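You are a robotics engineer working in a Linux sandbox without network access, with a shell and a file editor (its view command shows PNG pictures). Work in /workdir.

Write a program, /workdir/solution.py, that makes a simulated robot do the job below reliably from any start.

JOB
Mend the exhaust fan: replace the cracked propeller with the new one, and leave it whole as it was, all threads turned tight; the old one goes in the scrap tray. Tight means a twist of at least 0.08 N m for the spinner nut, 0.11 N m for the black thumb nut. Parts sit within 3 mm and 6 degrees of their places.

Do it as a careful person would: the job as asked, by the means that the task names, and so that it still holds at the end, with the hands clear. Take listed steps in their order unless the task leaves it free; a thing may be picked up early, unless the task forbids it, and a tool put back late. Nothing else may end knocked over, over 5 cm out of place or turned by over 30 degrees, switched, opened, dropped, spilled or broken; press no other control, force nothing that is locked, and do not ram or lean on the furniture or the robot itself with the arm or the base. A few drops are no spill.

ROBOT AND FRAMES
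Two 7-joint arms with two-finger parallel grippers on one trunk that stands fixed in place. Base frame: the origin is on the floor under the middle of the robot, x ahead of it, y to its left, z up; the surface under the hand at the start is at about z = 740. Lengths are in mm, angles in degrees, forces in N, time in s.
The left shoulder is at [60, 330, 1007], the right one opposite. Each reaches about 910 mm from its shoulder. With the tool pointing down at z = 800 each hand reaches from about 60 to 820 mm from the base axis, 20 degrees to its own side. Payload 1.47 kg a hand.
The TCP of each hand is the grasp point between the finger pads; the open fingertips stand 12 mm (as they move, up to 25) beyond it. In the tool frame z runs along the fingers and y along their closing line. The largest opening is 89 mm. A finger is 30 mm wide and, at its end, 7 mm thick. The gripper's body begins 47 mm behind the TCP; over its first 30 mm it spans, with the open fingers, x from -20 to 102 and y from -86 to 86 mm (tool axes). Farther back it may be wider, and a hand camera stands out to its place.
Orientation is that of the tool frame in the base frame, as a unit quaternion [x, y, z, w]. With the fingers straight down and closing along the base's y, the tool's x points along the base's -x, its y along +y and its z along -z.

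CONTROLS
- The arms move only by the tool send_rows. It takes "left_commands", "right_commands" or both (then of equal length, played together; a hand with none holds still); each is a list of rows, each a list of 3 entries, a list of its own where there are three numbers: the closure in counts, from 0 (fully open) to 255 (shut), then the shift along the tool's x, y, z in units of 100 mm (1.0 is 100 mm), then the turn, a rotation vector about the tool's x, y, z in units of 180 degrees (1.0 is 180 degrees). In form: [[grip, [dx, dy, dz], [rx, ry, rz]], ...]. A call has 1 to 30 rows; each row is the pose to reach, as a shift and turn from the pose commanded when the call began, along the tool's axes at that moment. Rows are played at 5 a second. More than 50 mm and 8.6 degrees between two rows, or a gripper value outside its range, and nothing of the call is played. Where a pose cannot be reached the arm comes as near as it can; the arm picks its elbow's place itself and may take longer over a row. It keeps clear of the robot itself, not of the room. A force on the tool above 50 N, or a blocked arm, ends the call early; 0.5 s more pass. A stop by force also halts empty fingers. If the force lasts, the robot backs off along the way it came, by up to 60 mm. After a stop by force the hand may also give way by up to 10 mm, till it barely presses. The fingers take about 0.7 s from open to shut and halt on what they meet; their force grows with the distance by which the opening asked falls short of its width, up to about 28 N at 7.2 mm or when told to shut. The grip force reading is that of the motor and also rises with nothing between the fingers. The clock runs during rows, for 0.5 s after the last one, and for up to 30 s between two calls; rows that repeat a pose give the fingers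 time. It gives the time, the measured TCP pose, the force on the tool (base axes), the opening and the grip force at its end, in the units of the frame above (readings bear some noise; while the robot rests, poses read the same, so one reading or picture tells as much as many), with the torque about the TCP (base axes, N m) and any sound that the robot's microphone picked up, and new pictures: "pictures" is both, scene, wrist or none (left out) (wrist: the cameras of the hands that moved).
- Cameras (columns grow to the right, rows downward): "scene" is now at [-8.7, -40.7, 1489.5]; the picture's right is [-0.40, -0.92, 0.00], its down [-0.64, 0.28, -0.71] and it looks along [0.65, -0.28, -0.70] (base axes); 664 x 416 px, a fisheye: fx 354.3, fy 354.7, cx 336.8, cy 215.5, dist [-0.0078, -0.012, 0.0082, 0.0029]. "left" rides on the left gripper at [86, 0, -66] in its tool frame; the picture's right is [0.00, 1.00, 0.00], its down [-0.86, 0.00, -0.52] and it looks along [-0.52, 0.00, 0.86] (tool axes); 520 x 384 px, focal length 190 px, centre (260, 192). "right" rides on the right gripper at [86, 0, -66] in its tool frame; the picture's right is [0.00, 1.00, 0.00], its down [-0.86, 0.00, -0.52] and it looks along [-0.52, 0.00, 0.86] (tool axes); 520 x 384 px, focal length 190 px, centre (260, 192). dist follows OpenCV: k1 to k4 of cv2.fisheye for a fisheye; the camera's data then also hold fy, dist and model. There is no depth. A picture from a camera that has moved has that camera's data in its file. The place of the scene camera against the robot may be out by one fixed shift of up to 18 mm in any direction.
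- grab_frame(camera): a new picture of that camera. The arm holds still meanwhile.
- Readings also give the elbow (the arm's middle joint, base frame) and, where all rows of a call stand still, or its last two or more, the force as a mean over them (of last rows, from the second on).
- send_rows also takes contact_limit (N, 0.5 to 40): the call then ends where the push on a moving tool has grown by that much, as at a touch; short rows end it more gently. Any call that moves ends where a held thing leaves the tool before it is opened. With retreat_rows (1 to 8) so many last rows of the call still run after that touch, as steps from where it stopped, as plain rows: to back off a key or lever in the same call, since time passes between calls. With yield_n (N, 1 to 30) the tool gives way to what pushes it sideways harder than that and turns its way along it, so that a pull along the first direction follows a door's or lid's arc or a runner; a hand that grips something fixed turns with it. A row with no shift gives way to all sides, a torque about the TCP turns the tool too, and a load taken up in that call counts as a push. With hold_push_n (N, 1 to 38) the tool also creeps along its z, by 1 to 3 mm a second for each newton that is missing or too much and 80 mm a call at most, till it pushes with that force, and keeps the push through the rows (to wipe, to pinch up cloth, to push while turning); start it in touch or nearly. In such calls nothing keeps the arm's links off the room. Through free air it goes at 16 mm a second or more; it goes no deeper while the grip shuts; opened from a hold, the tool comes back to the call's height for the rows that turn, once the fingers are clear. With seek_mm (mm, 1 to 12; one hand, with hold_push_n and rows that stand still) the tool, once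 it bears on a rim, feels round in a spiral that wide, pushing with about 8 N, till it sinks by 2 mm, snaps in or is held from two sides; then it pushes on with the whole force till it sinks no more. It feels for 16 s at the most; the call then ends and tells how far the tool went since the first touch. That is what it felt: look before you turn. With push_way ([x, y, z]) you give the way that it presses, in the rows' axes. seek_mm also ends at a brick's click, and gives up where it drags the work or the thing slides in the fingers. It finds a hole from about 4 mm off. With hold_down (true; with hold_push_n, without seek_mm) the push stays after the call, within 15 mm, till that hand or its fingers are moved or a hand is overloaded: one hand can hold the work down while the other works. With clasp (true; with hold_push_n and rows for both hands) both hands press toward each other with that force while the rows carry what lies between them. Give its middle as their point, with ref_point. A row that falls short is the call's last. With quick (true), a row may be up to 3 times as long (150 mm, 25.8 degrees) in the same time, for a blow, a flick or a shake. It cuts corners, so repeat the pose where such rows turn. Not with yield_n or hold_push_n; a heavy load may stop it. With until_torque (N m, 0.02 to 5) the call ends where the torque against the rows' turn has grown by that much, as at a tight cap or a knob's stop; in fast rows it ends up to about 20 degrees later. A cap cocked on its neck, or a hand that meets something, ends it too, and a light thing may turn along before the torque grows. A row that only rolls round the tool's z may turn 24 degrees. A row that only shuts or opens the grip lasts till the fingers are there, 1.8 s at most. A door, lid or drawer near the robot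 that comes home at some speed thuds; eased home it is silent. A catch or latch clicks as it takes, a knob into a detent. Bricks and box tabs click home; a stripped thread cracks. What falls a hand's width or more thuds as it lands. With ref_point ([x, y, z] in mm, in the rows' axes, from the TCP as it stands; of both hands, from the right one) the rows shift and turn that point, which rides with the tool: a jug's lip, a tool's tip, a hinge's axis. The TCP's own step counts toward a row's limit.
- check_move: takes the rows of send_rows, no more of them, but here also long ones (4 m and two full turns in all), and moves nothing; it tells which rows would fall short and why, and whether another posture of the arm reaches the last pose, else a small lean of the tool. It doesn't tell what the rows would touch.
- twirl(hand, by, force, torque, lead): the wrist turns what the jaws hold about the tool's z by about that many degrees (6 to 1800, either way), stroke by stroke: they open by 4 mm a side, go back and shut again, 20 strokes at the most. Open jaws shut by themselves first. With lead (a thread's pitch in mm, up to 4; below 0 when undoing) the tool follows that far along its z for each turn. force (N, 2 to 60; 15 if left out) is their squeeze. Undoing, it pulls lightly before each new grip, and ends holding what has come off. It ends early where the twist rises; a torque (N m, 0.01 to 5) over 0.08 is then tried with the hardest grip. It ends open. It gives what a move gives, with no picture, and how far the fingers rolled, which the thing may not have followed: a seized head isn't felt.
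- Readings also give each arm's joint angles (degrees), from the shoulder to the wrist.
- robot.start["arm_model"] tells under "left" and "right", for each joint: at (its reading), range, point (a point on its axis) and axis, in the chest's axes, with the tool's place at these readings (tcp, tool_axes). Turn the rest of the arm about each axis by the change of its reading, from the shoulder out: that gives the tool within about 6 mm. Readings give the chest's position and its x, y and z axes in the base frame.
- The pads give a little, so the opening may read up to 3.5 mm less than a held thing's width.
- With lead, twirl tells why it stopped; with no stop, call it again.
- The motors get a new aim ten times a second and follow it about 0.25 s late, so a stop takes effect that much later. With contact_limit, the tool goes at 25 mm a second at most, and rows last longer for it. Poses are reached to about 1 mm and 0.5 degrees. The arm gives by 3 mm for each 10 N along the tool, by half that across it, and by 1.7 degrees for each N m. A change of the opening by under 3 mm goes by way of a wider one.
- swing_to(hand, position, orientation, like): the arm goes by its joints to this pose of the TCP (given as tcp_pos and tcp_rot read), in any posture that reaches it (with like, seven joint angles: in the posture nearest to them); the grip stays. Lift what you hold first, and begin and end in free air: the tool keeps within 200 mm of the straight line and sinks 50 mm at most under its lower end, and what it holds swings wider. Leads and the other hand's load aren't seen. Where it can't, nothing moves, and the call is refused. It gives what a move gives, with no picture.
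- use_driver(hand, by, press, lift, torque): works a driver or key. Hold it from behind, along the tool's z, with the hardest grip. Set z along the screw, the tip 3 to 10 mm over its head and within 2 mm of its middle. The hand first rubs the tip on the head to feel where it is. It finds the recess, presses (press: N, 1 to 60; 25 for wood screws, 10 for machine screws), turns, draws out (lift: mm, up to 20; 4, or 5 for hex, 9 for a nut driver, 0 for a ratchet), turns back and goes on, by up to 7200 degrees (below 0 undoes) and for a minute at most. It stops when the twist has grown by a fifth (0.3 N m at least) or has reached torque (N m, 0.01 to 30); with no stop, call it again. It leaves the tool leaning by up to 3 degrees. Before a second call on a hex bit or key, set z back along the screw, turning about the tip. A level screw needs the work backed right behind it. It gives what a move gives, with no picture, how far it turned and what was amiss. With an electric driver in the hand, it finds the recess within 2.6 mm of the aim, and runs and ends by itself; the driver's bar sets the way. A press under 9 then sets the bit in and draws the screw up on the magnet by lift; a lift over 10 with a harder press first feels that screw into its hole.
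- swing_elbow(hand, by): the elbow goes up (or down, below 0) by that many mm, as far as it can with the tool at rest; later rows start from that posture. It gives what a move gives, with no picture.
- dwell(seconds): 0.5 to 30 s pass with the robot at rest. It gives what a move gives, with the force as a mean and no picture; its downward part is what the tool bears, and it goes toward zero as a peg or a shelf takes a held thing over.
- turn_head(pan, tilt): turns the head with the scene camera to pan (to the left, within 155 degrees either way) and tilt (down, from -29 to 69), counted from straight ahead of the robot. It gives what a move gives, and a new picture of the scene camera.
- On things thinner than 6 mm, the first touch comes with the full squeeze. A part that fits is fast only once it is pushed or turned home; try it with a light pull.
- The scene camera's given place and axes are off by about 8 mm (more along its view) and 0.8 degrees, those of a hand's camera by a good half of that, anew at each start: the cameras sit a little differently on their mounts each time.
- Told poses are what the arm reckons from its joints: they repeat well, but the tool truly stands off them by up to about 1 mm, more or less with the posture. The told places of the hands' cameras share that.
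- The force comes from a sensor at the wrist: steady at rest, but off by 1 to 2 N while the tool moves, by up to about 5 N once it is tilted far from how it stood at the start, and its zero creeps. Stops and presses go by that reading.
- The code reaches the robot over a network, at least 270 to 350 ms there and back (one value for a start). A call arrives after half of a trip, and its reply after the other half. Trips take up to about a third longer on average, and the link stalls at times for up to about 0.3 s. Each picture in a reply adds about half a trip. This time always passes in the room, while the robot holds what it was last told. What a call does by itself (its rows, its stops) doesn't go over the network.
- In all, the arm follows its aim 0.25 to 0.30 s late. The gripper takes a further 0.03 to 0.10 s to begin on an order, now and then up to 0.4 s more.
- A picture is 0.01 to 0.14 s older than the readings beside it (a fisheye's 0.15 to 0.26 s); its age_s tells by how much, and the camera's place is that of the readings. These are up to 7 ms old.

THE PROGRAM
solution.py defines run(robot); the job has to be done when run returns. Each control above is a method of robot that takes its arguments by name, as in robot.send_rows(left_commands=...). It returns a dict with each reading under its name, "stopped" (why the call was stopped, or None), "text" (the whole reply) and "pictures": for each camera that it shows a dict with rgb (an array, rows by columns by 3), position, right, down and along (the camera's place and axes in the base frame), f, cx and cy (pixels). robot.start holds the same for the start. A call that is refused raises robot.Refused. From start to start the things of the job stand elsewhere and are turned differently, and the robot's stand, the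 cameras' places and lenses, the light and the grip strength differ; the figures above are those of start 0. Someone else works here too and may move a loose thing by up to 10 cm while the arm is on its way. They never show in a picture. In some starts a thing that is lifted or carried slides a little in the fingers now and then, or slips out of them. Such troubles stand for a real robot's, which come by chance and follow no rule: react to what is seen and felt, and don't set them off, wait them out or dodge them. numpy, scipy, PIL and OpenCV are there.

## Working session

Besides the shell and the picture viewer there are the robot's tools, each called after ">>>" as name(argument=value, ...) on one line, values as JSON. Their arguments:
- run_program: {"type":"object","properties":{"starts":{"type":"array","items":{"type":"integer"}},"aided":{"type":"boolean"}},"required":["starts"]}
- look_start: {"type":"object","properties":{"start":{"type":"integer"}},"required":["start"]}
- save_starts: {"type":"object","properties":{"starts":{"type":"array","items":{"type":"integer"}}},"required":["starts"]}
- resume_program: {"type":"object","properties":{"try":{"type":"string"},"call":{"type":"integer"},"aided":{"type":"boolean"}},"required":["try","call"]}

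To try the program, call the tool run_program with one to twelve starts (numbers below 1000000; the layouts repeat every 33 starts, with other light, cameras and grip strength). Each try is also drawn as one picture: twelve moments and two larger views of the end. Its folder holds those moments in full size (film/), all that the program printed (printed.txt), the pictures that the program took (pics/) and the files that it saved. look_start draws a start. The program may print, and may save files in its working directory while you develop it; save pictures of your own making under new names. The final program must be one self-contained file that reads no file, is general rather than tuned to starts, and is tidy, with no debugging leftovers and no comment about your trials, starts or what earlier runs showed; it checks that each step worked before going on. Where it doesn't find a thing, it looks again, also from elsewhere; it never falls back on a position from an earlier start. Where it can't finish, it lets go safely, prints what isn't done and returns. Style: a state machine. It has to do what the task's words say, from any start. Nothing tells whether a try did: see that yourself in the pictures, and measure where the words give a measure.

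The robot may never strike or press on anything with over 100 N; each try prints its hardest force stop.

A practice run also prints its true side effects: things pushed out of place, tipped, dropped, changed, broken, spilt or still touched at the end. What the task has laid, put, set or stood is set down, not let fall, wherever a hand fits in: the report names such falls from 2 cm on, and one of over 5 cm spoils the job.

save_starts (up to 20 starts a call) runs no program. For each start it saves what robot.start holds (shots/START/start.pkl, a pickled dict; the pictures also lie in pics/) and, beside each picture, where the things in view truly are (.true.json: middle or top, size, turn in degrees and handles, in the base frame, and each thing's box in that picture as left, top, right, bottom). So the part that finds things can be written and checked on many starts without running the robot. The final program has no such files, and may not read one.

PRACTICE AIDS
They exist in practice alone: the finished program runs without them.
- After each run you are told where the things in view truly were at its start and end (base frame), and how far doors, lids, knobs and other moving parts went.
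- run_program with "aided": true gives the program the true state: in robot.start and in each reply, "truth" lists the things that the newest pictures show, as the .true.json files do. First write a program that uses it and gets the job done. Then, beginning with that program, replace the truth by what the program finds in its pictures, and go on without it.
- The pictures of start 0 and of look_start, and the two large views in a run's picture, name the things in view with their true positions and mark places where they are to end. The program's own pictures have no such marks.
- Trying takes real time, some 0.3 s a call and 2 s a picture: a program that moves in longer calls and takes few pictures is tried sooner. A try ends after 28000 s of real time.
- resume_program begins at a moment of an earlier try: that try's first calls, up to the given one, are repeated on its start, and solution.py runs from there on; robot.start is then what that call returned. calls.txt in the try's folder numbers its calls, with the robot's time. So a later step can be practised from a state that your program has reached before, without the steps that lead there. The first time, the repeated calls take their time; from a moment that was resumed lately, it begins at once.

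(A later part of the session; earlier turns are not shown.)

```bash
cd /workdir && cat src/p2_find.py
```

```text
# ---------------------------------------------------------------- the parts

@dataclass(frozen=True)
class Kind:
    """A kind of part. Heights are counted from its foot."""
    name: str
    colour: object
    rings: tuple      # (radius, height) pairs that outline the round piece the fingers hold
    holes: tuple      # (radius, height) pairs of the mouths of its bore
    mark: float       # height of the point on its axis that is looked for
    span: float       # radius of the whole part
    grasp: float      # height of the fingertips when they hold it
    seat: float       # the foot's height above the floor when it is on the fan
    entry: float      # the foot's height above the floor where it meets its stud or shaft
    pitch: float = 0.0
    tight: float = 0.0    # the twist in N m from which it counts as tight

    @property
    def width(self):
        return 2 * max(radius for radius, _ in self.rings)

    @property
    def height(self):
        return self.rings[-1][1]

    @property
    def bladed(self):
        return bool(self.holes) and not self.pitch

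    @property
    def least_opening(self):
        """Fingers that shut farther than this do not hold it, however it lies."""
        return min(self.width, self.height) - 4

    @property
    def open_grip(self):
        return grip_for(self.width + 11)


NUT = Kind("thumb nut", dark, rings=((10.1, 0), (10.1, 12)), holes=((2.6, 0), (2.6, 12)),
           mark=6, span=11, grasp=1.5, seat=804, entry=813, pitch=0.8, tight=0.11)
SPINNER = Kind("spinner nut", red, rings=((11.3, 0), (11.3, 10.5), (9.0, 14.3), (3.0, 16)), holes=((3.6, 0),),
               mark=8, span=12, grasp=3, seat=793, entry=804, pitch=1.0, tight=0.08)
GUARD = Kind("guard", teal, rings=((16.8, 20), (16.8, 27.5), (14.5, 30)), holes=(),
             mark=25, span=130, grasp=21, seat=802, entry=813)
OLD = Kind("cracked propeller", brown, rings=((15.6, 0), (15.6, 26)), holes=((4.3, 26),),
           mark=26, span=76, grasp=18, seat=767, entry=804)
NEW = replace(OLD, name="new propeller", colour=blue)
BLADE_HEIGHT = 12.0


def propeller_score(kind, rgb, seen, step):
    """How much each cell of a plan looks like the middle of a propeller."""
    distance = np.hypot(*grid(95, step))
    kernel = contrast(distance < 70, distance > 85) + contrast(distance < 15, distance > 85)
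    return match(kind.colour(rgb) * seen, kernel) / 1.5


def knob_score(kind, rgb, seen, step):
    """How much each cell of a plan looks like the middle of a solid round piece that stands out on all sides."""
    radius = kind.width / 2
    x, y = grid(radius + 13, step)
    distance, sector = np.hypot(x, y), np.floor(np.degrees(np.arctan2(y, x)) / 45) % 8
    values = (-2 * np.log(rgb.mean(axis=-1) + 0.05) if kind is NUT else kind.colour(rgb)).astype(np.float32)
    disc = (distance < radius - 2.5) / (distance < radius - 2.5).sum()
    rims = [(distance > radius + 7) & (distance < radius + 13) & (sector == index) for index in range(8)]
    around = np.max([match(values, rim / rim.sum()) for rim in rims], axis=0)
    return (match(cv2.erode(values, np.ones((2, 2))), disc) - around) * ramp(match(kind.colour(rgb) * seen, disc), 0.5, 0.8)


def spot_part(view, kind, guess, radius, others=()):
    """Rough foot point of a part that stands at guess's height within radius of it, or None.

    others are the foot points of like parts that are not the one sought.
    """
    step, score_of, height = (3.0, propeller_score, BLADE_HEIGHT) if kind.bladed else (1.5, knob_score, kind.mark)
    points, rgb, seen = view.plan(guess + height * UP, radius + (95 if kind.bladed else 30), step)
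    allowed = apart(points, guess) <= radius
    for other in others:
        allowed &= apart(points, view.behind(other + height * UP, guess[2] + height)) > kind.width
    score, point = peak(score_of(kind, rgb, seen, step) * allowed, points)
    return at(point, guess[2]) if score > 0.5 else None


def shading(kind, rgb, step):
    """A plan in which the part reads high and what is round it low; a black part's bore reads higher, another's low."""
    if kind is NUT:
        return -np.log(np.clip(rgb.mean(axis=-1), 0.1, 1.0))

    def filled(values):
        return cv2.morphologyEx(values, cv2.MORPH_CLOSE, disc(6.5 / step))

    cover, level = kind.colour(rgb), rgb.max(axis=-1)
    lit = ramp(level / (filled(cover * level) + 0.01), 0.5, 0.8) if kind.holes else 1
    return lit * (cover if kind.bladed else filled(cover))


def stencil(view, kind, mark, axis, step):
    """How the round piece of a part with this mark and axis reads in a plan through the mark, and the window to match."""
    middle, directions = round((kind.width / 2 + 11) / step), hoop(axis)

    def shape(rings):
        image = np.zeros((2 * middle + 1,) * 2, np.float32)
        if rings:
            points = np.concatenate([mark + (radius - step / 2) * directions + (height - kind.mark) * axis for radius, height in rings])
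            cells = (view.behind(points, mark[2]) - mark)[:, 1::-1] / step + middle
            cv2.fillConvexPoly(image, cv2.convexHull(np.round(16 * cells).astype(np.int32)), 1.0, shift=4)
        return image

    body, top_shows = shape(kind.rings), axis @ (view.position - mark) > 0
    bore = shape([hole for hole in kind.holes if (hole[1] > 0) == top_shows])
    window = shape([(10, kind.height)]) if kind.bladed else cv2.dilate(body, disc(5 / step))
    return body + (1.5 if kind is NUT else -1) * bore, window


def match_part(view, kind, mark, radius, axes=(UP,), step=0.5):
    """For each axis, how well the part matches within radius of mark, and where on the level plane through it."""
    points, rgb, seen = view.plan(mark, radius + kind.width / 2 + 11, step)
    values, near = shading(kind, rgb, step), (apart(points, mark) <= radius) & seen
    return [peak(likeness(values, *stencil(view, kind, mark, axis, step)) * near, points) for axis in axes]


def fit_part(view, kind, foot, radius=8):
    """Exact foot point of a part that stands upright at foot's height and near it, or None."""
    (score, mark), = match_part(view, kind, foot + kind.mark * UP, radius)
    return at(mark, foot[2]) if score > 0.45 else None


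def wide_axis(views, kind, mark):
    """The axis of a guard or a propeller: the one that puts its rim where the pictures show it."""
    radii, height = ((71.0, 79.0), BLADE_HEIGHT) if kind.bladed else ((GUARD_RING - 1, GUARD_RING + 3), TAB_THICKNESS)

    def rim_score(axis):
        points = mark + (height - kind.mark) * axis + np.array(radii)[:, None, None] * hoop(axis)
        score = 0.0
        for view in views:
            (inner, outer), seen = view.read(view.project(points))
            edge = kind.colour(inner) - kind.colour(outer) if kind.bladed else ramp(inner[:, 2] / (outer[:, 2] + 0.02), 1.05, 1.3)
            score += (edge * seen.all(axis=0)).mean()
        return score

    axis = max((tilted(tilt, way) for tilt in range(0, 40, 2) for way in range(0, 360, 6)), key=rim_score)
    return axis if axis[2] < 0.99 else UP


def blade_yaw(view, kind, foot):
    """Bearing of a propeller's blades, up to quarter turns."""
    angles = np.arange(0.0, 360.0, 3.0)
    points = foot + BLADE_HEIGHT * UP + np.arange(30.0, 62.0, 2.0)[:, None, None] * unit(angles)
    rgb, seen = view.read(view.project(points))
    known = seen * (1 - black(rgb))
    cover = kind.colour(rgb)
    wave = ((cover - (cover * known).sum() / (known.sum() + 1e-6)) * known * np.exp(4j * np.radians(angles))).sum()
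    return math.degrees(np.angle(wave)) / 4


def tab_outline():
    """Points and normals round the guard's two tabs, for a guard that lies along x."""
    run = np.arange(GUARD_RING + 8, STUD_RADIUS + 0.1, 2.5)[:, None] * unit(0.0)
    end = unit(np.arange(-75.0, 76.0, 15.0))
    sides = [np.tile(unit(angle), (len(run), 1)) for angle in (90.0, -90.0)]
    normals = np.concatenate([*sides, end])
    points = np.concatenate([run, run, np.tile(STUD_RADIUS * unit(0.0), (len(end), 1))]) + TAB_HALF * normals
    return np.concatenate([points, -points]) + UP * TAB_THICKNESS, np.concatenate([normals, -normals])


TAB_POINTS, TAB_NORMALS = tab_outline()


def tab_border(inner, outer):
    return white(inner) * ramp(inner[..., 2] - outer[..., 2], 0.05, 0.15)


def fit_tabs(view, foot):
    """The guard's place and the bearing of its tabs, or None."""
    angles = np.arange(0.0, 180.0, 1.0)
    run = np.concatenate([np.arange(-116.0, -95.0, 2.0), np.arange(96.0, 117.0, 2.0)])[:, None, None]

    def whiteness(sideways):
        rgb, seen = view.read(view.project(foot + UP * TAB_THICKNESS + run * unit(angles) + sideways * unit(angles + 90)))
        return (white(rgb) * seen).mean(axis=0)

    yaw = angles[(whiteness(-4) + whiteness(0) + whiteness(4) - whiteness(-12) - whiteness(12)).argmax()]
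    values, agreed = fit_outline([view], lambda v, _: (turned(TAB_POINTS, v[2]) + at(v, foot[2]), turned(TAB_NORMALS, v[2])),
                                 [*foot[:2], yaw], (5, 5, 5), tab_border, (6, 3))
    return Spot(at(values, foot[2]), values[2]) if agreed.reshape(2, -1).mean(axis=1).min() > 0.3 else None


def triangulate(views, kind, marks):
    """The mark and the axis of a part that two views show roughly at these marks; or None."""
    axes = [UP] + [-UP] * (kind is SPINNER) + list(unit(np.arange(0.0, 360.0 if kind is SPINNER else 180.0, 12.0))) * bool(kind.pitch)
    for radius, step in ((max(kind.width, 0.6 * kind.span), 1.0), (8, 0.75), (3, 0.5)):
        matches = zip(*(match_part(view, kind, mark, radius, axes, step) for view, mark in zip(views, marks)))
        axis, best = max(zip(axes, matches), key=lambda entry: sum(score for score, _ in entry[1]))
        scores, points = zip(*best)
        mark, miss = crossing(views, points)
        if not TABLE_Z - 30 < mark[2] < PLATE_Z + 60:
            return None
        marks = [mark] * len(views)
    resting = TABLE_Z + (kind.mark if axis[2] else kind.width / 2)
    if miss > 4 or min(scores) < 0.5 or np.mean(scores) < 0.66 or mark[2] < resting - 8:
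        return None
    if mark[2] < resting + kind.width / 4.5:
        mark = np.mean([view.behind(point, resting) for view, point in zip(views, points)], axis=0)
    elif not kind.pitch:
        axis = wide_axis(views, kind, mark)
    return mark, axis


def find_part(views, kind, guess, radius, others=()):
    """Exact place of a part near guess, on the table or above it, from two views; or None.

    A guard whose tabs do not show has no yaw.
    """
    for z in (guess[2], TABLE_Z, PLATE_Z + 8):
        feet = [spot_part(view, kind, at(guess, z), radius, others) for view in views]
        if all(foot is not None for foot in feet):
            found = triangulate(views, kind, [foot + kind.mark * UP for foot in feet])
            if found:
                mark, axis = found
                foot = mark - kind.mark * axis
                if kind is GUARD:
                    tabs = first_of(fit_tabs(view, foot) for view in views)
                    return Spot(foot, tabs and tabs.yaw, axis)
                return Spot(foot, blade_yaw(views[0], kind, foot) if kind.bladed else 0.0, axis)
    return None


# ---------------------------------------------------------------- the fan, the tray, the table

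PLATE_POINTS, PLATE_NORMALS = rounded_square(PLATE_HALF, PLATE_CORNER, 7.0)


def plate_border(inner, outer):
    return cream(inner) * (1 - 0.9 * cream(outer)) * ramp(outer.mean(axis=-1), 0.35, 0.50)


def plate_outline(values, view):
    """The plate's edge for a fan at (x, y) whose studs lie along the given bearing."""
    points = turned(PLATE_POINTS, values[2] + 45) + at(values, PLATE_Z)
    normals = turned(PLATE_NORMALS, values[2] + 45)
    flank_shows = ((view.position - points) * normals).sum(axis=1) > 0
    return points - 2 * UP * flank_shows[:, None], normals


def spot_fan(view, guess, radius):
    """Rough place of the cream plate within radius of guess, or None."""
    step = 4.0
    points, rgb, seen = view.plan(at(guess, PLATE_Z), radius + 170, step)
    values = (cream(rgb) - 0.4) * seen * (1 - black(rgb))
    near = apart(points, guess) <= radius
    best, spot = 0.3, None
    for yaw in np.arange(0.0, 90.0, 5.0):
        x, y = grid(170, step, yaw + 45)
        box = np.maximum(abs(x), abs(y))
        kernel = contrast((box < PLATE_HALF) & (np.hypot(x, y) > 92), (box > PLATE_HALF) & (box < PLATE_HALF + 14))
        score, point = peak(match(values, kernel) * near, points)
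        if score > best:
            best, spot = score, Spot(point, yaw)
    return spot


def fit_fan(view, fan):
    """Exact place of the fan near where it was, or None unless two sides at right angles agree."""
    values, agreed = fit_outline([view], plate_outline, [*fan.point[:2], fan.yaw], (30, 30, 10), plate_border, (12, 5, 3))
    sides = agreed.reshape(2, 2, -1).sum(axis=(0, 2))
    if sides.min() < 8 or sides.sum() < 28:
        return None
    return Spot(at(values, PLATE_Z), values[2])


def find_fan(view, fan):
    """The fan's exact place, where it was or as far off as it may have been pushed; or None."""
    found = fit_fan(view, fan)
    if found is None or apart(found.point, fan.point) > 6:
        rough = spot_fan(view, fan.point, 140)
        if rough is not None:
            return fit_fan(view, Spot(rough.point, fan.yaw + wrap(rough.yaw - fan.yaw, 90)))
    return found


def calibrate(views, fan):
    """The hand camera's mounting error and the fan's place, from several views of the plate."""
    def outline(values, view):
        index = 9 + 6 * views.index(view)
        return plate_outline(values, view.remount(values[3:9] + values[index:index + 6]))

    start = [*fan.point[:2], fan.yaw] + [0.0] * (6 + 6 * len(views))
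    spread = [50, 50, 20] + [5, 5, 5, 0.5, 0.5, 0.5] + [0.3, 0.3, 0.3, 0.05, 0.05, 0.05] * len(views)
    values, agreed = fit_outline(views, outline, start, spread, plate_border, (18, 8, 4, 3))
    if agreed.reshape(len(views), -1).sum(axis=1).min() < 45:
        return None
    return values[3:9], Spot(at(values, PLATE_Z), values[2])


def studs(fan):
    """The two studs' points at the plate's height, the one nearer to the robot first."""
    return sorted((fan.point + STUD_RADIUS * unit(fan.yaw + turn) for turn in (0, 180)), key=lambda point: point[0])


def off_plate(fan, points):
    """How far the points lie outside the plate, seen from above."""
    return abs(turned(points - fan.point, -fan.yaw - 45)[..., :2]).max(axis=-1) - PLATE_HALF


def fan_solids(fan, points):
    """The pieces of the fan, each as (how far the points are beside it, its top)."""
    x, y = np.moveaxis(abs(turned(points - fan.point, -fan.yaw - 45)[..., :2]), -1, 0)
    radius = np.hypot(x, y)
    plate = np.max([off_plate(fan, points), DUCT_RADIUS - radius, PLATE_Z - 5 - points[..., 2]], axis=0)
    return [(plate, PLATE_Z), (abs(radius - DUCT_RADIUS - 2) - 2, PLATE_Z), (np.hypot(x - LEG_OFFSET, y - LEG_OFFSET) - 8, PLATE_Z),
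            (np.maximum(np.minimum(x, y) - 6, radius - DUCT_RADIUS), STRUT_TOP), (radius - MOTOR_RADIUS, MOTOR_TOP),
            (radius - 4, SHAFT_TOP), *((apart(points, stud) - 3, STUD_TOP) for stud in studs(fan))]


def tray_solids(tray, points):
    box = abs(turned(points - tray.point, -tray.yaw)[..., :2]).max(axis=-1) - TRAY_HALF
    return [(box, TRAY_FLOOR), (abs(box + 3) - 4, TRAY_RIM)]


def part_solids(kind, foot, points):
    radius = apart(points, foot)
    return [(radius - kind.width / 2, foot[2] + kind.height), (radius - min(kind.span, GUARD_RING), foot[2] + 0.6 * kind.height)]


def nut_share(view, stud):
    """How much of a thumb nut shows on this stud, from 0 to 1."""
    return view.share(dark, at(stud, NUT.seat + NUT.height) + 6.5 * CIRCLE)


def neutral(rgb):
    r, g, b, level = shares(rgb)
    return (np.maximum(abs(r - b), abs(r + b - 2 * g)) < 0.11) & (level > 0.5)


FLOOR_POINTS, FLOOR_NORMALS = rounded_square(TRAY_HALF - 7, 16.0, 8.0)


def floor_outline(values, view):
    """The edge of the tray's floor, or its rim where that hides the floor."""
    normals = turned(FLOOR_NORMALS, values[2])
    floor = turned(FLOOR_POINTS, values[2]) + at(values, TRAY_FLOOR)
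    rim = floor + 5 * normals + UP * (TRAY_RIM - TRAY_FLOOR)
    extents = [((edge - view.position) * normals).sum(axis=1) / (view.position[2] - edge[:, 2]) for edge in (floor, rim)]
    return np.where((extents[0] < extents[1])[:, None], floor, rim), normals


def floor_border(inner, outer):
    level = outer.mean(axis=-1)
    return neutral(inner) * ramp(inner.mean(axis=-1) - level, 0.05, 0.25) * (level > 0.35) * (brown(outer) < 0.3)


def spot_tray(view, guess, radius, least):
    """Rough place of the tray, a light grey square between darker walls, within radius of guess; or None."""
    step, run = 3.0, 45
    shrink = (view.position[2] - TRAY_RIM) / (view.position[2] - TRAY_FLOOR)
    best, spot = least, None
    for yaw in np.arange(0.0, 90.0, 4.0):
        points, rgb, seen = view.plan(at(guess, TRAY_RIM), radius + 110, step, yaw)
        known = (seen & (brown(rgb) < 0.3) & (rgb.mean(axis=-1) > 0.35)).astype(np.float32)
        level = np.log(rgb.mean(axis=-1) + 0.05)
        sides = []
        for axis, sign in ((0, 1), (1, 1), (0, -1), (1, -1)):
            away = sign * unit(yaw + 90 * axis) @ (guess - view.position)
            offset = min(TRAY_HALF - 2, (TRAY_HALF - 7) * shrink - away * (1 - shrink))
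            both = np.roll(known, sign, axis) * np.roll(known, -sign, axis)
            drop = ramp(np.roll(level, sign, axis) - np.roll(level, -sign, axis), 0.06, 0.20) * both
            drop = cv2.dilate(drop.astype(np.float32), np.ones((3, 1) if axis == 0 else (1, 3)))
            window = (run, 1) if axis == 0 else (1, run)
            side = (cv2.blur(drop, window) + 0.04) / (cv2.blur(both, window) + 0.12)
            sides.append(np.roll(np.minimum(side, 1), -sign * round(offset / step), axis))
        stained = cv2.blur(known * ~neutral(rgb), (run, run))
        score = (np.mean(sides, axis=0) + np.min(sides, axis=0)) / 2 - 2 * stained
        score, point = peak(score * (apart(points, guess) <= radius), points)
        if score > best:
            best, spot = score, Spot(at(point, TRAY_FLOOR), yaw)
    return spot


def fit_tray(view, tray):
    """Exact place of the tray near where it was, or None unless two sides at right angles agree."""
    values, agreed = fit_outline([view], floor_outline, [*tray.point[:2], tray.yaw], (15, 15, 5), floor_border, (10, 5))
    return Spot(at(values, TRAY_FLOOR), values[2]) if agreed.reshape(2, 2, -1).sum(axis=(0, 2)).min() >= 8 else None


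def find_tray(view, guess, radius):
    """Place of the tray within radius of guess, or None."""
    rough = spot_tray(view, guess, radius, 0.55)
    return rough and (fit_tray(view, rough) or rough)


def free_place(view, fan, wish, span, taken, usable):
    """The bare spot of table nearest to wish with room for a part of this span, or None.

    taken lists (point, span) of places to keep clear; usable(points) masks where the hand can work.
    """
    step = 5.0
    points, rgb, seen = view.plan(at(wish, TABLE_Z), 420, step)
    bare = cv2.medianBlur((neutral(rgb) & (rgb.mean(axis=-1) < 1.45) & seen).astype(np.uint8), 3)
    room = cv2.distanceTransform(np.pad(bare, 1), cv2.DIST_L2, 5)[1:-1, 1:-1] * step
    for point, other in taken:
        room = np.minimum(room, apart(points, point) - other)
    fits = (room > span + 12) & (off_plate(fan, points) > max(span + 15, 120)) & usable(points)
    score = np.minimum(room - span, 45) * 3 - apart(points, wish)
    return peak(np.where(fits, score, -np.inf), points)[1] if fits.any() else None
```

```bash
cd /workdir && cat src/p3_arm.py
```

```text
# ---------------------------------------------------------------- the arms

SHUT, FULL_OPENING = 255, 88.8
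FINGER_LENGTH, WRIST_LENGTH, SHOULDER_OFFSET, ARM_REACH = 25.0, 247.0, 76.0, 632.0
LEANS = (-22.0, -12.0, 0.0, 12.0, 22.0, 32.0, 45.0, 60.0)
POINTING_DOWN = Rotation.from_quat([0, 1, 0, 0])


class Trouble(Exception):
    """A step did not work out; it may be tried again."""


class Place(Enum):
    FAN = "on the fan"
    TABLE = "on the table"
    TRAY = "in the tray"
    HAND = "in a hand"
    LOST = "somewhere near its spot"


@dataclass(eq=False)
class Part:
    """One part, and what is known about it."""
    kind: Kind
    stud: int = None
    place: Place = Place.FAN
    spot: Spot = None
    undone: float = 0.0    # how far a nut is turned back from its seat
    tight: bool = False
    shifts: int = 0        # how often it was seen to have shifted in the fingers


@dataclass
class Hold:
    """A part in the fingers."""
    part: Part
    hang: float          # the fingertips' height over its foot
    twist: float         # its yaw against the hand's
    tilt: float = 0.0    # how far its axis is off the upright, toward the camera's side


@dataclass(frozen=True)
class Pose:
    """Where the fingertips are, the hand's yaw, and how far it leans to reach farther."""
    tip: np.ndarray
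    yaw: float
    lean: float = 0.0

    @property
    def grip_point(self):
        return np.array([-self.lean / 4, 0.0, FINGER_LENGTH])

    def tool(self):
        rotation = Rotation.from_euler("ZY", [self.yaw, self.lean], degrees=True) * POINTING_DOWN
        return self.tip - rotation.apply(self.grip_point), rotation

    def raised(self, rise):
        return replace(self, tip=self.tip + rise * UP)

    def at_height(self, z, line=UP):
        return replace(self, tip=self.tip + line * (z - self.tip[2]) / line[2])

    def turned_to(self, yaw):
        return replace(self, yaw=yaw)

    def toward(self, other, share):
        return Pose(self.tip + share * (other.tip - self.tip), self.yaw + share * (other.yaw - self.yaw),
                    self.lean + share * (other.lean - self.lean))

    def hull(self, opening):
        """Points on the outside of the hand."""
        position, rotation = self.tool()
        return position + rotation.apply(hand_shape(opening).copy())


@lru_cache
def hand_shape(opening):
    """Points on the fingers, the gripper's body and the wrist, in the tool's axes."""
    points = []
    for up in range(0, 72, 8):
        half, thick = np.interp(up, (40, 55), (15, 10)), np.interp(up, (0, 20, 40, 55), (7, 12, 22, 30))
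        points += product((-half, 0, half), np.outer((-1, 1), opening / 2 + np.linspace(0, thick, 3)).flat, [up])
    across = np.linspace(-1, 1, 11) * (opening / 2 + 34)
    points += product(np.linspace(-20, 20, 5), across, (72, 87, 102))
    points += product(np.linspace(35, 102, 6), (-35, -12, 12, 35), [72])
    points += [(*(48 * direction[:2]), up) for direction in CIRCLE[::4] for up in range(105, 260, 25)]
    return np.array(points) * [1, 1, -1] + FINGER_LENGTH * UP


def finger_dip(lean):
    """How far a leaning finger's corner hangs below the grip point."""
    return (15 - abs(lean) / 4) * math.sin(math.radians(abs(lean)))


def half_stroke(lean):
    """How far the wrist can turn either way about the upright with this lean."""
    return 119.0 if not lean else 54.0 if lean < 25 else 45.0


def grip_for(opening):
    return round(SHUT * (1 - min(opening / FULL_OPENING, 1)))


class Arm:
    """One arm with its gripper and its camera."""

    def __init__(self, robot, name):
        self.robot, self.name = robot, name
        self.side = 1 if name == "left" else -1
        self.shoulder = np.array(robot.start["chest position"]) + [60.0, 330.0 * self.side, 0.0]
        self.grip, self.hold, self.parked, self.mount_error = 0, None, False, None
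        self.take_readings(robot.start)
        self.start_afresh(Pose(self.position, self.facing(self.position)))
        picture = robot.start["pictures"][name]
        self.eye = self.rotation.inv().apply(np.array(picture["position"]) - self.position)
        self.eye_axes = self.rotation.inv().apply([picture[axis] for axis in ("right", "down", "along")])
        self.grey = table_colour(picture["rgb"])

    def take_readings(self, reply):
        self.reply = reply
        self.position = np.array(reply[self.name + "_tcp_pos"], float)
        self.rotation = Rotation.from_quat(reply[self.name + "_tcp_rot"])
        self.force = np.array(reply[self.name + "_wrist_force"], float)
        self.opening = reply[self.name + "_gripper_width"]

    @property
    def twist(self):
        """The torque about the upright through the fingertips; a nut that is tightened makes it rise."""
        lever = -self.rotation.apply(self.pose.grip_point) / 1000
        return self.reply[self.name + "_wrist_torque"][2] + np.cross(lever, self.force)[2]

    def measured(self, near):
        """The pose that the readings give, with its angles counted near to those of near."""
        x, y, _ = self.rotation.as_matrix().T
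        lean = math.degrees(math.asin(np.clip(x[2], -1, 1)))
        pose = Pose(self.position, near.yaw + wrap(bearing(y) - 90 - near.yaw), near.lean if abs(lean - near.lean) < 2 else lean)
        return replace(pose, tip=self.position + self.rotation.apply(pose.grip_point))

    def start_afresh(self, near):
        """Take the measured pose as the commanded one, from which the next rows count."""
        self.pose, self.aim = self.measured(near), (self.position, self.rotation)

    # ---- what the arm can reach

    def facing(self, point):
        """The yaw with the camera on the far side, where the wrist is in the middle of its range."""
        return bearing(point - self.shoulder) + 180

    def nearest_yaw(self, point, yaw, period):
        return self.facing(point) + wrap(yaw - self.facing(point), period)

    def reaches(self, pose):
        position, rotation = pose.tool()
        wrist = position - rotation.apply(WRIST_LENGTH * UP) - self.shoulder
        within = math.hypot(math.hypot(*wrist[:2]) - SHOULDER_OFFSET, wrist[2]) <= ARM_REACH
        return within and abs(pose.yaw - self.facing(pose.tip)) < 125

    def lean_for(self, tips, turn=0.0):
        """The least lean with which the hand, turned that far from facing them, gets to all the points."""
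        return next((lean for lean in (0.0, 12.0, 22.0) if all(self.reaches(Pose(tip, self.facing(tip) + turn, lean)) for tip in tips)), 32.0)

    def manages(self, poses):
        """Whether the robot's own check finds these poses, one after the other, in reach."""
        return "fall short" not in self.robot.check_move(**self.rows([(self.grip, pose) for pose in poses]))["text"]

    def viewpoint(self, point, distance, yaw=None, leans=(0.0, 12.0, 24.0), slant=14.0, side=0.0):
        """A pose from which the camera sees the point at this distance, clear of the fingers.

        The line of sight is off the fingers' direction by slant toward them and by side to their side.
        """
        yaw = self.facing(point) if yaw is None else yaw
        sight = np.array([-math.tan(math.radians(slant)), math.tan(math.radians(side)), 1.0])
        sight *= distance / np.linalg.norm(sight)
        for lean in leans if abs(yaw - self.facing(point)) < 60 else leans[:1]:
            pose = Pose(point, yaw, lean)
            pose = replace(pose, tip=point + pose.tool()[1].apply(pose.grip_point - self.eye - sight))
            if self.reaches(pose):
                return pose
        inward = unit(bearing(self.shoulder - pose.tip))
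        steps = (replace(pose, tip=pose.tip + back * inward) for back in range(5, 300, 5))
        return next((nearer for nearer in steps if self.reaches(nearer)), pose)

    # ---- moves

    def rows(self, steps):
        origin, back = self.aim[0], self.aim[1].inv()
        tools = [(grip, *pose.tool()) for grip, pose in steps]
        return {self.name + "_commands": [[grip, (back.apply(position - origin) / 100).tolist(), ((back * rotation).as_rotvec() / math.pi).tolist()]
                                          for grip, position, rotation in tools]}

    def play(self, steps, may_fall_short=False, **options):
        """Play (grip, pose) steps as rows. True if a touch or a twist that was asked for ended them."""
        while len(steps) > 30:
            if self.play(steps[:24], may_fall_short, **{key: options[key] for key in options if key != "pictures"}):
                return True
            steps = steps[24:]
        start, self.parked = self.pose, False
        self.take_readings(self.robot.send_rows(**self.rows(steps), **options))
        self.grip, goal = steps[-1]
        stopped, text = self.reply["stopped"] or "", self.reply["text"]
        short = "out of reach" in text and np.linalg.norm(self.position - goal.tool()[0]) > 2
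        if "on the row's line" in text:
            way = goal.tip - start.tip
            self.pose = start.toward(goal, (self.measured(goal).tip - start.tip) @ way / (way @ way + 1e-9))
            self.aim = self.pose.tool()
        elif stopped or short or "hold_push_n" in options:
            self.start_afresh(start.toward(goal, 0.5))
        else:
            self.pose, self.aim = goal, goal.tool()
        if self.hold and (self.opening < self.hold.part.kind.least_opening or "left the tool" in stopped):
            part, self.hold = self.hold.part, None
            passed = self.pose.toward(start, min(1, 70 / (apart(start.tip, self.pose.tip) + 1)))
            part.place, part.spot = Place.LOST, Spot(at(passed.tip, TABLE_Z), part.spot.yaw)
            raise Trouble(f"the {part.kind.name} has left the fingers")
        expected = options.keys() & {"contact_limit", "until_torque", "hold_push_n"} and "its limit" not in stopped
        if (stopped and not expected) or (short and not may_fall_short):
            raise Trouble(f"the {self.name} hand did not get there: {stopped or 'out of reach'}")
        return bool(stopped)

    def path(self, poses, step=35.0):
        """Steps through the poses, short enough for one row each."""
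        steps, last = [], self.pose
        for pose in poses:
            turn = math.hypot(pose.yaw - last.yaw, pose.lean - last.lean)
            count = max(1, math.ceil(np.linalg.norm(pose.tip - last.tip) / step - 1e-6), math.ceil(turn / 8.0 - 1e-6))
            steps += [(self.grip, last.toward(pose, i / count)) for i in range(1, count + 1)]
            last = pose
        return steps

    def move(self, *poses, step=35.0, may_fall_short=False):
        steps = self.path([self.pose, *poses], step)
        self.play(steps + steps[-1:], may_fall_short)

    def look(self, *poses):
        """Move through the poses, come to rest and take a picture."""
        steps = self.path([self.pose, *poses])
        self.play(steps + steps[-1:] * 2, may_fall_short=True, pictures="wrist")
        position, rotation = self.aim
        drift = Rotation.from_rotvec(0.3 * (rotation.inv() * self.rotation).as_rotvec())
        self.aim = position + 0.5 * (self.position - position), rotation * drift
        view = View(self.reply["pictures"][self.name], self.position + self.rotation.apply(self.eye),
                    self.rotation.apply(self.eye_axes), self.grey)
        return view if self.mount_error is None else view.remount(self.mount_error)

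    def feel(self, z, creep=8.0, limit=3.0, line=UP):
        """Go down or up along line to this height, creeping over the last stretch. True if something stops the hand."""
        start, goal = self.pose, self.pose.at_height(z, line)
        way = np.linalg.norm(goal.tip - start.tip)
        fast = max(way - creep, 0.0)
        marks = np.concatenate([np.linspace(0, fast, math.ceil(fast / 4.5) + 1)[1:],
                                np.linspace(fast, way, math.ceil((way - fast) / 1.3) + 1)[1:], [way]])
        return self.play([(self.grip, start.toward(goal, mark / max(way, 1e-6))) for mark in marks], contact_limit=limit)

    def seek(self):
        """Press down lightly and feel round for the hole."""
        self.play([(self.grip, self.pose)] * 3, hold_push_n=5, seek_mm=4, push_way=self.aim[1].inv().apply(-UP).tolist())

    def set_grip(self, grip):
        self.play([(self.grip, self.pose), (grip, self.pose), (grip, self.pose)])

    def turning(self, goal, grip, rate=None):
        """Steps that set the grip and then turn the hand about the upright through its fingertips."""
        start = self.pose
        count = max(1, math.ceil(abs(goal.yaw - start.yaw) / (rate or (8.4 if start.lean else 23.9)) - 1e-6))
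        first = [(self.grip, start)] + [(grip, start)] * (grip != self.grip)
        return first + [(grip, start.toward(goal, i / count)) for i in range(1, count + 1)]

    def turn_freely(self, yaw, grip):
        """Set the grip and swing the hand round to this yaw."""
        rate, options = (22.5, {"quick": True}) if self.pose.lean else (None, {})
        steps = self.turning(self.pose.turned_to(yaw), grip, rate)
        self.play(steps + steps[-1:], **options)

    def tugs(self, steps, free_force):
        """After the steps, pull up a little. True if what the fingers grip holds them down."""
        pose = steps[-1][1]
        self.play(steps + [(SHUT, pose.raised(2))] + [(SHUT, pose.raised(4))] * 2)
        self.pose = pose
        return self.force[2] < free_force - 2.3

    def park(self):
        """Rise and swing out of the way, into a posture with room at every joint."""
        if self.parked:
            return
        tip = np.array([380.0, 400.0 * self.side, 975.0])
        pose = Pose(tip, self.facing(tip))
        if self.pose.tip[2] < 930:
            risen = self.pose.at_height(max(self.pose.tip[2], 855))
            self.move(risen, risen.toward(pose, 0.4).at_height(935), may_fall_short=True)
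        position, rotation = pose.tool()
        self.take_readings(self.robot.swing_to(hand=self.name, position=position.tolist(), orientation=rotation.as_quat().tolist(),
                                               like=[-10, -20, 0, 120, 0, 70, 0]))
        self.start_afresh(pose)
        if self.reply["stopped"]:
            raise Trouble(f"the {self.name} hand did not get clear: {self.reply['stopped']}")
        self.aim, self.pose, self.parked = (position, rotation), pose, True
```

```bash
cd /workdir && sed -n 1,400p src/p4_job.py
```

```text
# ---------------------------------------------------------------- the job

OVER_FAN, OVER_TABLE = 845.0, 785.0    # least heights of a carried part's foot
THREAD_TURN = 2300.0                   # about how far a nut turns between tight and free
WORK_AREA = np.array([550.0, 0.0, TABLE_Z])
MOST_SETBACKS = 10                     # in any one state


class State(Enum):
    SURVEY = "find the fan"
    NUTS_OFF = "undo the thumb nuts"
    GUARD_OFF = "lift the guard off"
    SPINNER_OFF = "undo the spinner nut"
    SCRAP = "put the cracked propeller in the scrap tray"
    PROPELLER_ON = "fit the new propeller"
    SPINNER_ON = "tighten the spinner nut"
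    GUARD_ON = "put the guard back"
    NUTS_ON = "tighten the thumb nuts"
    INSPECT = "check the mended fan"
    DONE = "done"
    RECOVER = "put things in order after a setback"
    ABANDON = "give up"


class Job:
    """What is known about the table, and one method for each state."""

    def __init__(self, robot):
        self.robot = robot
        self.arms = self.left, self.right = Arm(robot, "left"), Arm(robot, "right")
        self.fan = self.tray = self.blades = None
        self.scene_shift = np.zeros(3)
        self.nuts = [Part(NUT, 0), Part(NUT, 1)]
        self.guard, self.spinner, self.old, self.new = Part(GUARD), Part(SPINNER), Part(OLD), Part(NEW, place=Place.TABLE)
        self.parts = [*self.nuts, self.guard, self.spinner, self.old, self.new]
        self.task, self.setbacks, self.failed_grips = State.SURVEY, Counter(), []

    # ---- getting about

    def seat(self, part):
        """The part's foot point when it is on the fan."""
        return at(self.fan.point if part.stud is None else studs(self.fan)[part.stud], part.kind.seat)

    def bystanders(self, part):
        """The other parts that stand at a known place, each with its foot point."""
        return [(other, self.seat(other) if other.place is Place.FAN else other.spot.point) for other in self.parts
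                if other is not part and (other.place is Place.FAN or other.place is not Place.HAND and other.spot)]

    def arm_for(self, *points):
        """The arm that is best placed for these points, made ready."""
        return self.ready(min(self.arms, key=lambda arm: max(apart(arm.shoulder, point) for point in points)))

    def ready(self, arm):
        """Clear the other arm away and see that this one's camera is calibrated."""
        (self.right if arm is self.left else self.left).park()
        if arm.mount_error is None:
            self.calibrate(arm)
        return arm

    def room(self, part, points):
        """How far the points keep clear of everything but this part; below 0 they come too near."""
        solids = fan_solids(self.fan, points) + (tray_solids(self.tray, points) if self.tray else [])
        for other, foot in self.bystanders(part):
            solids += part_solids(other.kind, foot, points)
        z = points[..., 2] - 1
        return min(z.min() - TABLE_Z, *(np.maximum(beside - 4, z - top).min() for beside, top in solids))

    def route(self, arm, goal):
        """Poses that take the hand, and what it holds, to goal without touching the fan."""
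        start = arm.pose
        span, hang = (arm.hold.part.kind.span, arm.hold.hang) if arm.hold else (35.0, 4.0)
        turn = math.hypot(goal.yaw - start.yaw, goal.lean - start.lean)
        way = apart(start.tip, goal.tip)
        if way < 5 and turn < 3:
            return [goal]
        count = max(math.ceil(way / 26), math.ceil(turn / 8))
        poses = [start.toward(goal, i / count) for i in range(count + 1)]
        floors = np.array([hang + (OVER_FAN if off_plate(self.fan, pose.tip) < span + 30 else OVER_TABLE) for pose in poses])
        index = np.arange(count + 1)
        floors = (floors - 20 * abs(index[:, None] - index)).max(axis=1)
        poses = [pose.at_height(max(pose.tip[2], floor)) for pose, floor in zip(poses, floors)]
        return poses + [goal] * bool(poses[-1].tip[2] > goal.tip[2])

    def look_from(self, arm, goal):
        return arm.look(*self.route(arm, goal))

    def look_at(self, arm, point, distance, **options):
        """A picture of the point from about this far, with the fingers kept above the fan."""
        while True:
            pose = arm.viewpoint(point, distance, **options)
            if pose.tip[2] > (OVER_TABLE if off_plate(self.fan, pose.tip) > 110 else OVER_FAN) + 4:
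                return self.look_from(arm, pose)
            distance += 10

    def peek(self, arm, point, distance, way, tilt):
        """A picture of the point, taken from the side with this bearing and so far off the upright."""
        yaw = arm.facing(point) + np.clip(wrap(way + 180 - arm.facing(point)), -110, 110)
        x, y, z = turned(tilted(tilt, way), -yaw)
        return self.look_at(arm, point, distance, yaw=yaw, leans=(0.0,), slant=bearing((z, -x)), side=bearing((z, -y)))

    def scene(self, pan=-8, tilt=52):
        view = View(self.robot.turn_head(pan=pan, tilt=tilt)["pictures"]["scene"])
        view.position = view.position + self.scene_shift
        return view

    # ---- finding things

    def calibrate(self, arm):
        """Measure the fan and the mounting of the arm's camera from three sides."""
        views = []
        for turn, distance, lean in ((-100, 230, 0.0), (0, 215, 20.0), (100, 200, 0.0)):
            yaw = arm.facing(self.fan.point) + turn * arm.side
            views.append(self.look_at(arm, self.fan.point, distance, yaw=yaw, leans=(lean,)))
            self.follow_fan(spot_fan(views[-1], self.fan.point, 140))
        result = calibrate(views, self.fan)
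        if result is None:
            raise Trouble("the views of the fan do not agree")
        arm.mount_error, self.fan = result
        return views

    def follow_fan(self, rough):
        if rough is None:
            raise Trouble("the fan is not where it was seen")
        self.fan = Spot(rough.point, self.fan.yaw + wrap(rough.yaw - self.fan.yaw, 90))

    def hover(self, arm, pose_over_fan):
        """Go to the pose that pose_over_fan() gives and measure the fan from there; follow it if it has moved."""
        for _ in range(4):
            view = self.look_from(arm, pose_over_fan())
            found = find_fan(view, self.fan)
            if found is None:
                wide = self.look_at(arm, self.fan.point, 270)
                self.follow_fan(find_fan(wide, self.fan) or spot_fan(self.scene(), self.fan.point, 300))
                continue
            moved, self.fan = apart(found.point, self.fan.point), found
            if moved < 10:
                return view
        raise Trouble("the fan cannot be measured")

    def sightings(self, arm, last, spot_in):
        """Rough places to look at: where a thing was, then wherever spot_in(view, guess, radius) sees it."""
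        if last is not None:
            yield last
            facing = arm.facing(last)
            for yaw in (facing, facing - 90, facing + 90):
                yield spot_in(self.look_at(arm, at(last, TABLE_Z), 290, yaw=yaw, slant=18), last, 190)
            for way in sorted(self.fan.yaw + np.array([45, 135, 225, 315]), key=lambda way: unit(way) @ (self.fan.point - last))[:3]:
                point = at(self.fan.point + 100 * unit(way), TABLE_Z)
                yield spot_in(self.peek(arm, point, 250, way, 42), point, 130)
        arm.park()
        for pan, tilt in ((-8, 52), (-30, 55), (15, 62)):
            yield spot_in(self.scene(pan, tilt), WORK_AREA, 480)
        for ahead, sideways in ((-240, 180), (-240, 0), (-240, -180), (-40, 220 * arm.side), (80, 220 * arm.side)):
            point = at(self.fan.point + [ahead, sideways, 0], TABLE_Z)
            yield spot_in(self.look_at(arm, point, 290, slant=18), point, 190)

    def close_views(self, arm, part, guess):
        """Pictures of a part near guess from one side after another; near the fan, first past its plate."""
        kind, distance = part.kind, 180 + 0.5 * part.kind.span
        if kind.pitch and off_plate(self.fan, guess) < 25:
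            outward = bearing(guess - self.fan.point)
            for turn, tilt in ((130, 20), (230, 20)) if self.in_duct(guess) else ((-30, 35), (30, 35), (0, 42)):
                yield self.peek(arm, guess, distance, outward + turn, tilt)
        yaw = arm.nearest_yaw(guess, part.spot.yaw - 90, 180) if kind is GUARD else arm.facing(guess)
        for side, slant in ((16, 12), (-16, 12), (0, 30)):
            yield self.look_at(arm, guess, distance, yaw=yaw, slant=slant, side=side)
        yield self.look_at(arm, guess, distance, yaw=arm.nearest_yaw(guess, yaw + 90, 180))

    def in_duct(self, point):
        return apart(point, self.fan.point) < DUCT_RADIUS and point[2] < PLATE_Z - 10

    def measure(self, arm, part, guess, twins):
        """Look at a part near guess till two views agree on its place; or None."""
        views, found = [], None
        for view in self.close_views(arm, part, guess):
            found = first_of(find_part([other, view], part.kind, guess, radius, twins) for radius in (40, 150) for other in views) or found
            if found and found.yaw is not None:
                break
            views.append(view)
        return found

    def search(self, arm, part):
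        """Find a loose part and measure how it lies. False if it is nowhere to be seen."""
        kind, last = part.kind, part.spot
        twins = [foot for other, foot in self.bystanders(part) if other.kind is kind and other.place is not Place.LOST]

        def spot_in(view, near, radius):
            return first_of(spot_part(view, kind, at(near, z), radius, twins) for z in (TABLE_Z, PLATE_Z + 8))

        for guess in self.sightings(arm, last and last.point, spot_in):
            for _ in range(2):
                if guess is None:
                    break
                spot = self.measure(arm, part, guess, twins)
                if spot and apart(spot.point, guess) < 45:
                    part.spot = self.settle(part, spot)
                    return True
                guess = spot and spot.point
        return False

    def settle(self, part, spot):
        """A measured spot, with what pictures cannot tell taken from what is known of the part."""
        kind, last = part.kind, part.spot
        if kind is GUARD:
            return replace(spot, yaw=last.yaw if spot.yaw is None else last.yaw + wrap(spot.yaw - last.yaw, 180))
        if kind is NUT and spot.axis @ last.axis < 0:
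            return Spot(spot.point + kind.height * spot.axis, spot.yaw, -spot.axis)
        if kind.bladed and apart(spot.point, self.fan.point) < 4 and spot.point[2] < kind.seat + 12:
            return Spot(self.seat(part), spot.yaw)
        return spot

    def locate_tray(self, arm):
        def spot_in(view, near, radius):
            spot = spot_tray(view, near, radius, 0.3)
            return spot and spot.point

        for guess in self.sightings(arm, self.tray and self.tray.point, spot_in):
            found = guess is not None and find_tray(self.look_at(arm, guess, 250), guess, 130)
            if found:
                self.tray = found
                return
        raise Trouble("the scrap tray is nowhere to be seen")

    def parking_place(self, arm):
        """A bare spot in front of the fan for the held part, leaving room for the guard while that is still on."""
        view, part = self.scene(), arm.hold.part
        taken = [(foot, other.kind.span + 20) for other, foot in self.bystanders(part) if other.place is not Place.FAN]
        taken += [(self.tray.point, 1.42 * TRAY_HALF)] if self.tray else []

        def choose(hand, span, lean):
            def usable(points, nearest):
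                distance = apart(points, hand.shoulder)
                ahead = (points[..., 0] > max(250, self.fan.point[0] - 370)) & (points[..., 1] * hand.side > -170)
                return ahead & (distance > nearest + 4.5 * np.clip(lean, 0, 32)) & (distance < 630 + 3 * min(lean, 0))

            wish = self.fan.point + [-260, 70 * hand.side, 0]
            return first_of(free_place(view, self.fan, wish, span, taken, lambda points: usable(points, nearest)) for nearest in (330, 250))

        if self.guard.place is Place.FAN:
            kept = choose(min(self.arms, key=lambda hand: apart(hand.shoulder, self.fan.point)), GUARD.span, 0)
            taken += [(kept, GUARD.span + 20)] * (kept is not None)
        point = choose(arm, max(part.kind.span, 22, 0.7 * arm.pose.lean), arm.pose.lean)
        if point is None:
            raise Trouble(f"there is no room on the table for the {part.kind.name}")
        return point

    # ---- handling parts

    @staticmethod
    def gripping(kind, foot, pose):
        """The pose, turned like the given one, in which the fingers hold a part that stands on foot."""
        return replace(pose, tip=foot + (kind.grasp + finger_dip(pose.lean)) * UP)

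    def grasp(self, arm, kind, foot, pose):
        """Straddle the part that stands on foot, coming down from above, and shut the fingers."""
        goal = self.gripping(kind, foot, pose)
        arm.move(goal.at_height(arm.pose.tip[2]))
        if arm.feel(goal.tip[2], creep=4) and arm.pose.tip[2] > goal.tip[2] + 4:
            raise Trouble(f"the fingers met something over the {kind.name}")
        arm.set_grip(SHUT)
        self.check_grip(arm, kind)

    @staticmethod
    def check_grip(arm, kind):
        if abs(arm.opening - kind.width) > 3:
            raise Trouble(f"the fingers do not have the {kind.name}")

    @staticmethod
    def take(arm, part, spot):
        """Count the part that stands at spot as held."""
        arm.hold = Hold(part, arm.pose.tip[2] - spot.point[2], spot.yaw - arm.pose.yaw)
        part.place, part.spot = Place.HAND, spot

    @staticmethod
    def leave(arm, place):
        """Count the held part as standing where it is."""
        hold, arm.hold = arm.hold, None
        hold.part.spot = Spot(arm.pose.tip - hold.hang * UP, arm.pose.yaw + hold.twist, tilted(-hold.tilt, arm.pose.yaw))
        hold.part.place = Place.LOST if hold.tilt else place

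    def let_go(self, arm, place):
        """Open the fingers, raise them clear of the part and look at it."""
        kind = arm.hold.part.kind
        self.leave(arm, place)
        arm.set_grip(kind.open_grip)
        return arm.look(arm.pose.raised(10), arm.pose.raised(45))

    def pick(self, arm, part, lean=0.0, yaws_for=None):
        """Pick a loose part up, with at least this lean. yaws_for(spot) lists the yaws that will do, the best first."""
        kind = part.kind
        for _ in range(3):
            if not self.search(arm, part):
                raise Trouble(f"the {kind.name} is nowhere to be seen")
            foot = part.spot.point
            if not part.spot.upright or foot[2] > TABLE_Z + 1:
                part.place = Place.LOST
                raise Trouble(f"the {kind.name} does not stand on the table")
            lean = max(lean, arm.lean_for([foot + 50 * UP]))
            yaws = yaws_for(part.spot) if yaws_for else [arm.facing(foot) + turn for turn in sorted(range(-105, 106, 15), key=abs)]
            poses = [self.gripping(kind, foot, Pose(foot, yaw, lean)) for yaw in yaws]
            pose = min(poses, key=lambda pose: (not arm.reaches(pose), max(0, -self.room(part, pose.hull(kind.width + 11)))))
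            arm.grip = kind.open_grip
            again = fit_part(self.look_from(arm, pose.at_height(foot[2] + kind.height + 22)), kind, foot)
            if again is not None and apart(again, foot) < 4:
                part.spot.point = (foot + again) / 2
                self.grasp(arm, kind, part.spot.point, pose)
                self.take(arm, part, part.spot)
                arm.move(arm.pose.raised(6), arm.pose.raised(25))
                return
        raise Trouble(f"the {kind.name} does not stay put")

    def set_down(self, arm, point, place):
        """Carry the held part to point, lower it till it stands, let go and see that it is there."""
        part, hang = arm.hold.part, arm.hold.hang
        kind, facing = part.kind, arm.facing(point)
        yaw = np.clip(arm.pose.yaw, facing - 110, facing + 110) if kind is GUARD else facing
        arm.move(*self.route(arm, Pose(point + (hang + 30) * UP, yaw, arm.pose.lean)))
        level, askew = point[2] + hang, 0.2 * kind.span * (place is Place.TABLE)
        if not arm.feel(level - 14, creep=22) or arm.pose.tip[2] > level + 9 + askew:
            raise Trouble(f"the {kind.name} did not come to stand")
        standing = fit_part(self.let_go(arm, place), kind, point, 12)
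        if part.place is not Place.LOST:
            if standing is None:
                part.place = Place.LOST
                raise Trouble(f"the {kind.name} is not where it was set down")
            part.spot.point = standing

    def put_aside(self, arm):
        self.set_down(arm, self.parking_place(arm), Place.TABLE)

    def lift_off(self, arm, part, spot):
        """Draw the gripped part off its stud or shaft. False if it is still fast."""
        self.take(arm, part, spot)
        gripped = arm.pose
        if not arm.feel(part.kind.entry + arm.hold.hang + 8, creep=0, limit=4):
            return True
        self.leave(arm, Place.FAN)
        arm.move(gripped, step=5)
        return False

    def take_off(self, arm, part, lean, yaw_for):
        """Lift a part that merely sits on the fan."""
        def over():
            return Pose(at(self.fan.point, max(OVER_FAN + 5, part.kind.seat + part.kind.height + 30)), yaw_for(), lean)

        arm.grip = part.kind.open_grip
        self.hover(arm, over)
        self.grasp(arm, part.kind, self.seat(part), over())
        if not self.lift_off(arm, part, Spot(self.seat(part), self.fan.yaw)):
            raise Trouble(f"the {part.kind.name} is still fast")

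    def offer(self, arm, yaw_for, turn=0.0):
        """Bring the held part down over its stud or shaft, turned on by so much, and feel for it if need be.

        Gives the upward force that the hand reads while it hangs free.
        """
        part, lean = arm.hold.part, arm.pose.lean
        kind, level = part.kind, part.kind.entry + arm.hold.hang

        def over():
            return Pose(at(self.seat(part), level + 22), yaw_for(), lean)

        for _ in range(3):
            self.check_hold(arm, self.hover(arm, over))
            ready = over().turned_to(over().yaw + turn)
            arm.move(ready, ready.raised(-14))
            free_force = arm.force[2]
            touched = arm.feel(level - 8, creep=13)
            if kind is NUT and not touched:
                arm.hold.tilt = 180
                raise Trouble("the thumb nut slides over its stud, so it is upside down")
            if arm.pose.tip[2] > level - 1.8:
                arm.seek()
            if arm.pose.tip[2] < level - 1.8 and (touched if kind.pitch else self.push_home(arm)):
                return free_force
            arm.move(arm.pose.at_height(ready.tip[2]), step=8)
        raise Trouble(f"the {kind.name} does not go on")

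    @staticmethod
    def push_home(arm):
        """Lower the entered part to its seat. False if it sticks on the way."""
        level = arm.hold.part.kind.seat + arm.hold.hang
        for attempt in range(4):
            if attempt > 1:
                arm.seek()
            arm.feel(level - 5, creep=10)
            if arm.pose.tip[2] < level + 2.5:
                return True
        return False

    @staticmethod
    def check_hold(arm, view):
        """See whether the part still sits in the fingers as it was taken."""
        hold, pose = arm.hold, arm.measured(arm.pose)
        part, foot = hold.part, pose.tip - hold.hang * UP
        seen = fit_part(view, part.kind, foot, 12)
        if seen is not None and apart(seen, foot) > 3 and part.shifts < 2:
            part.shifts += 1
            raise Trouble(f"the {part.kind.name} has shifted in the fingers")
```

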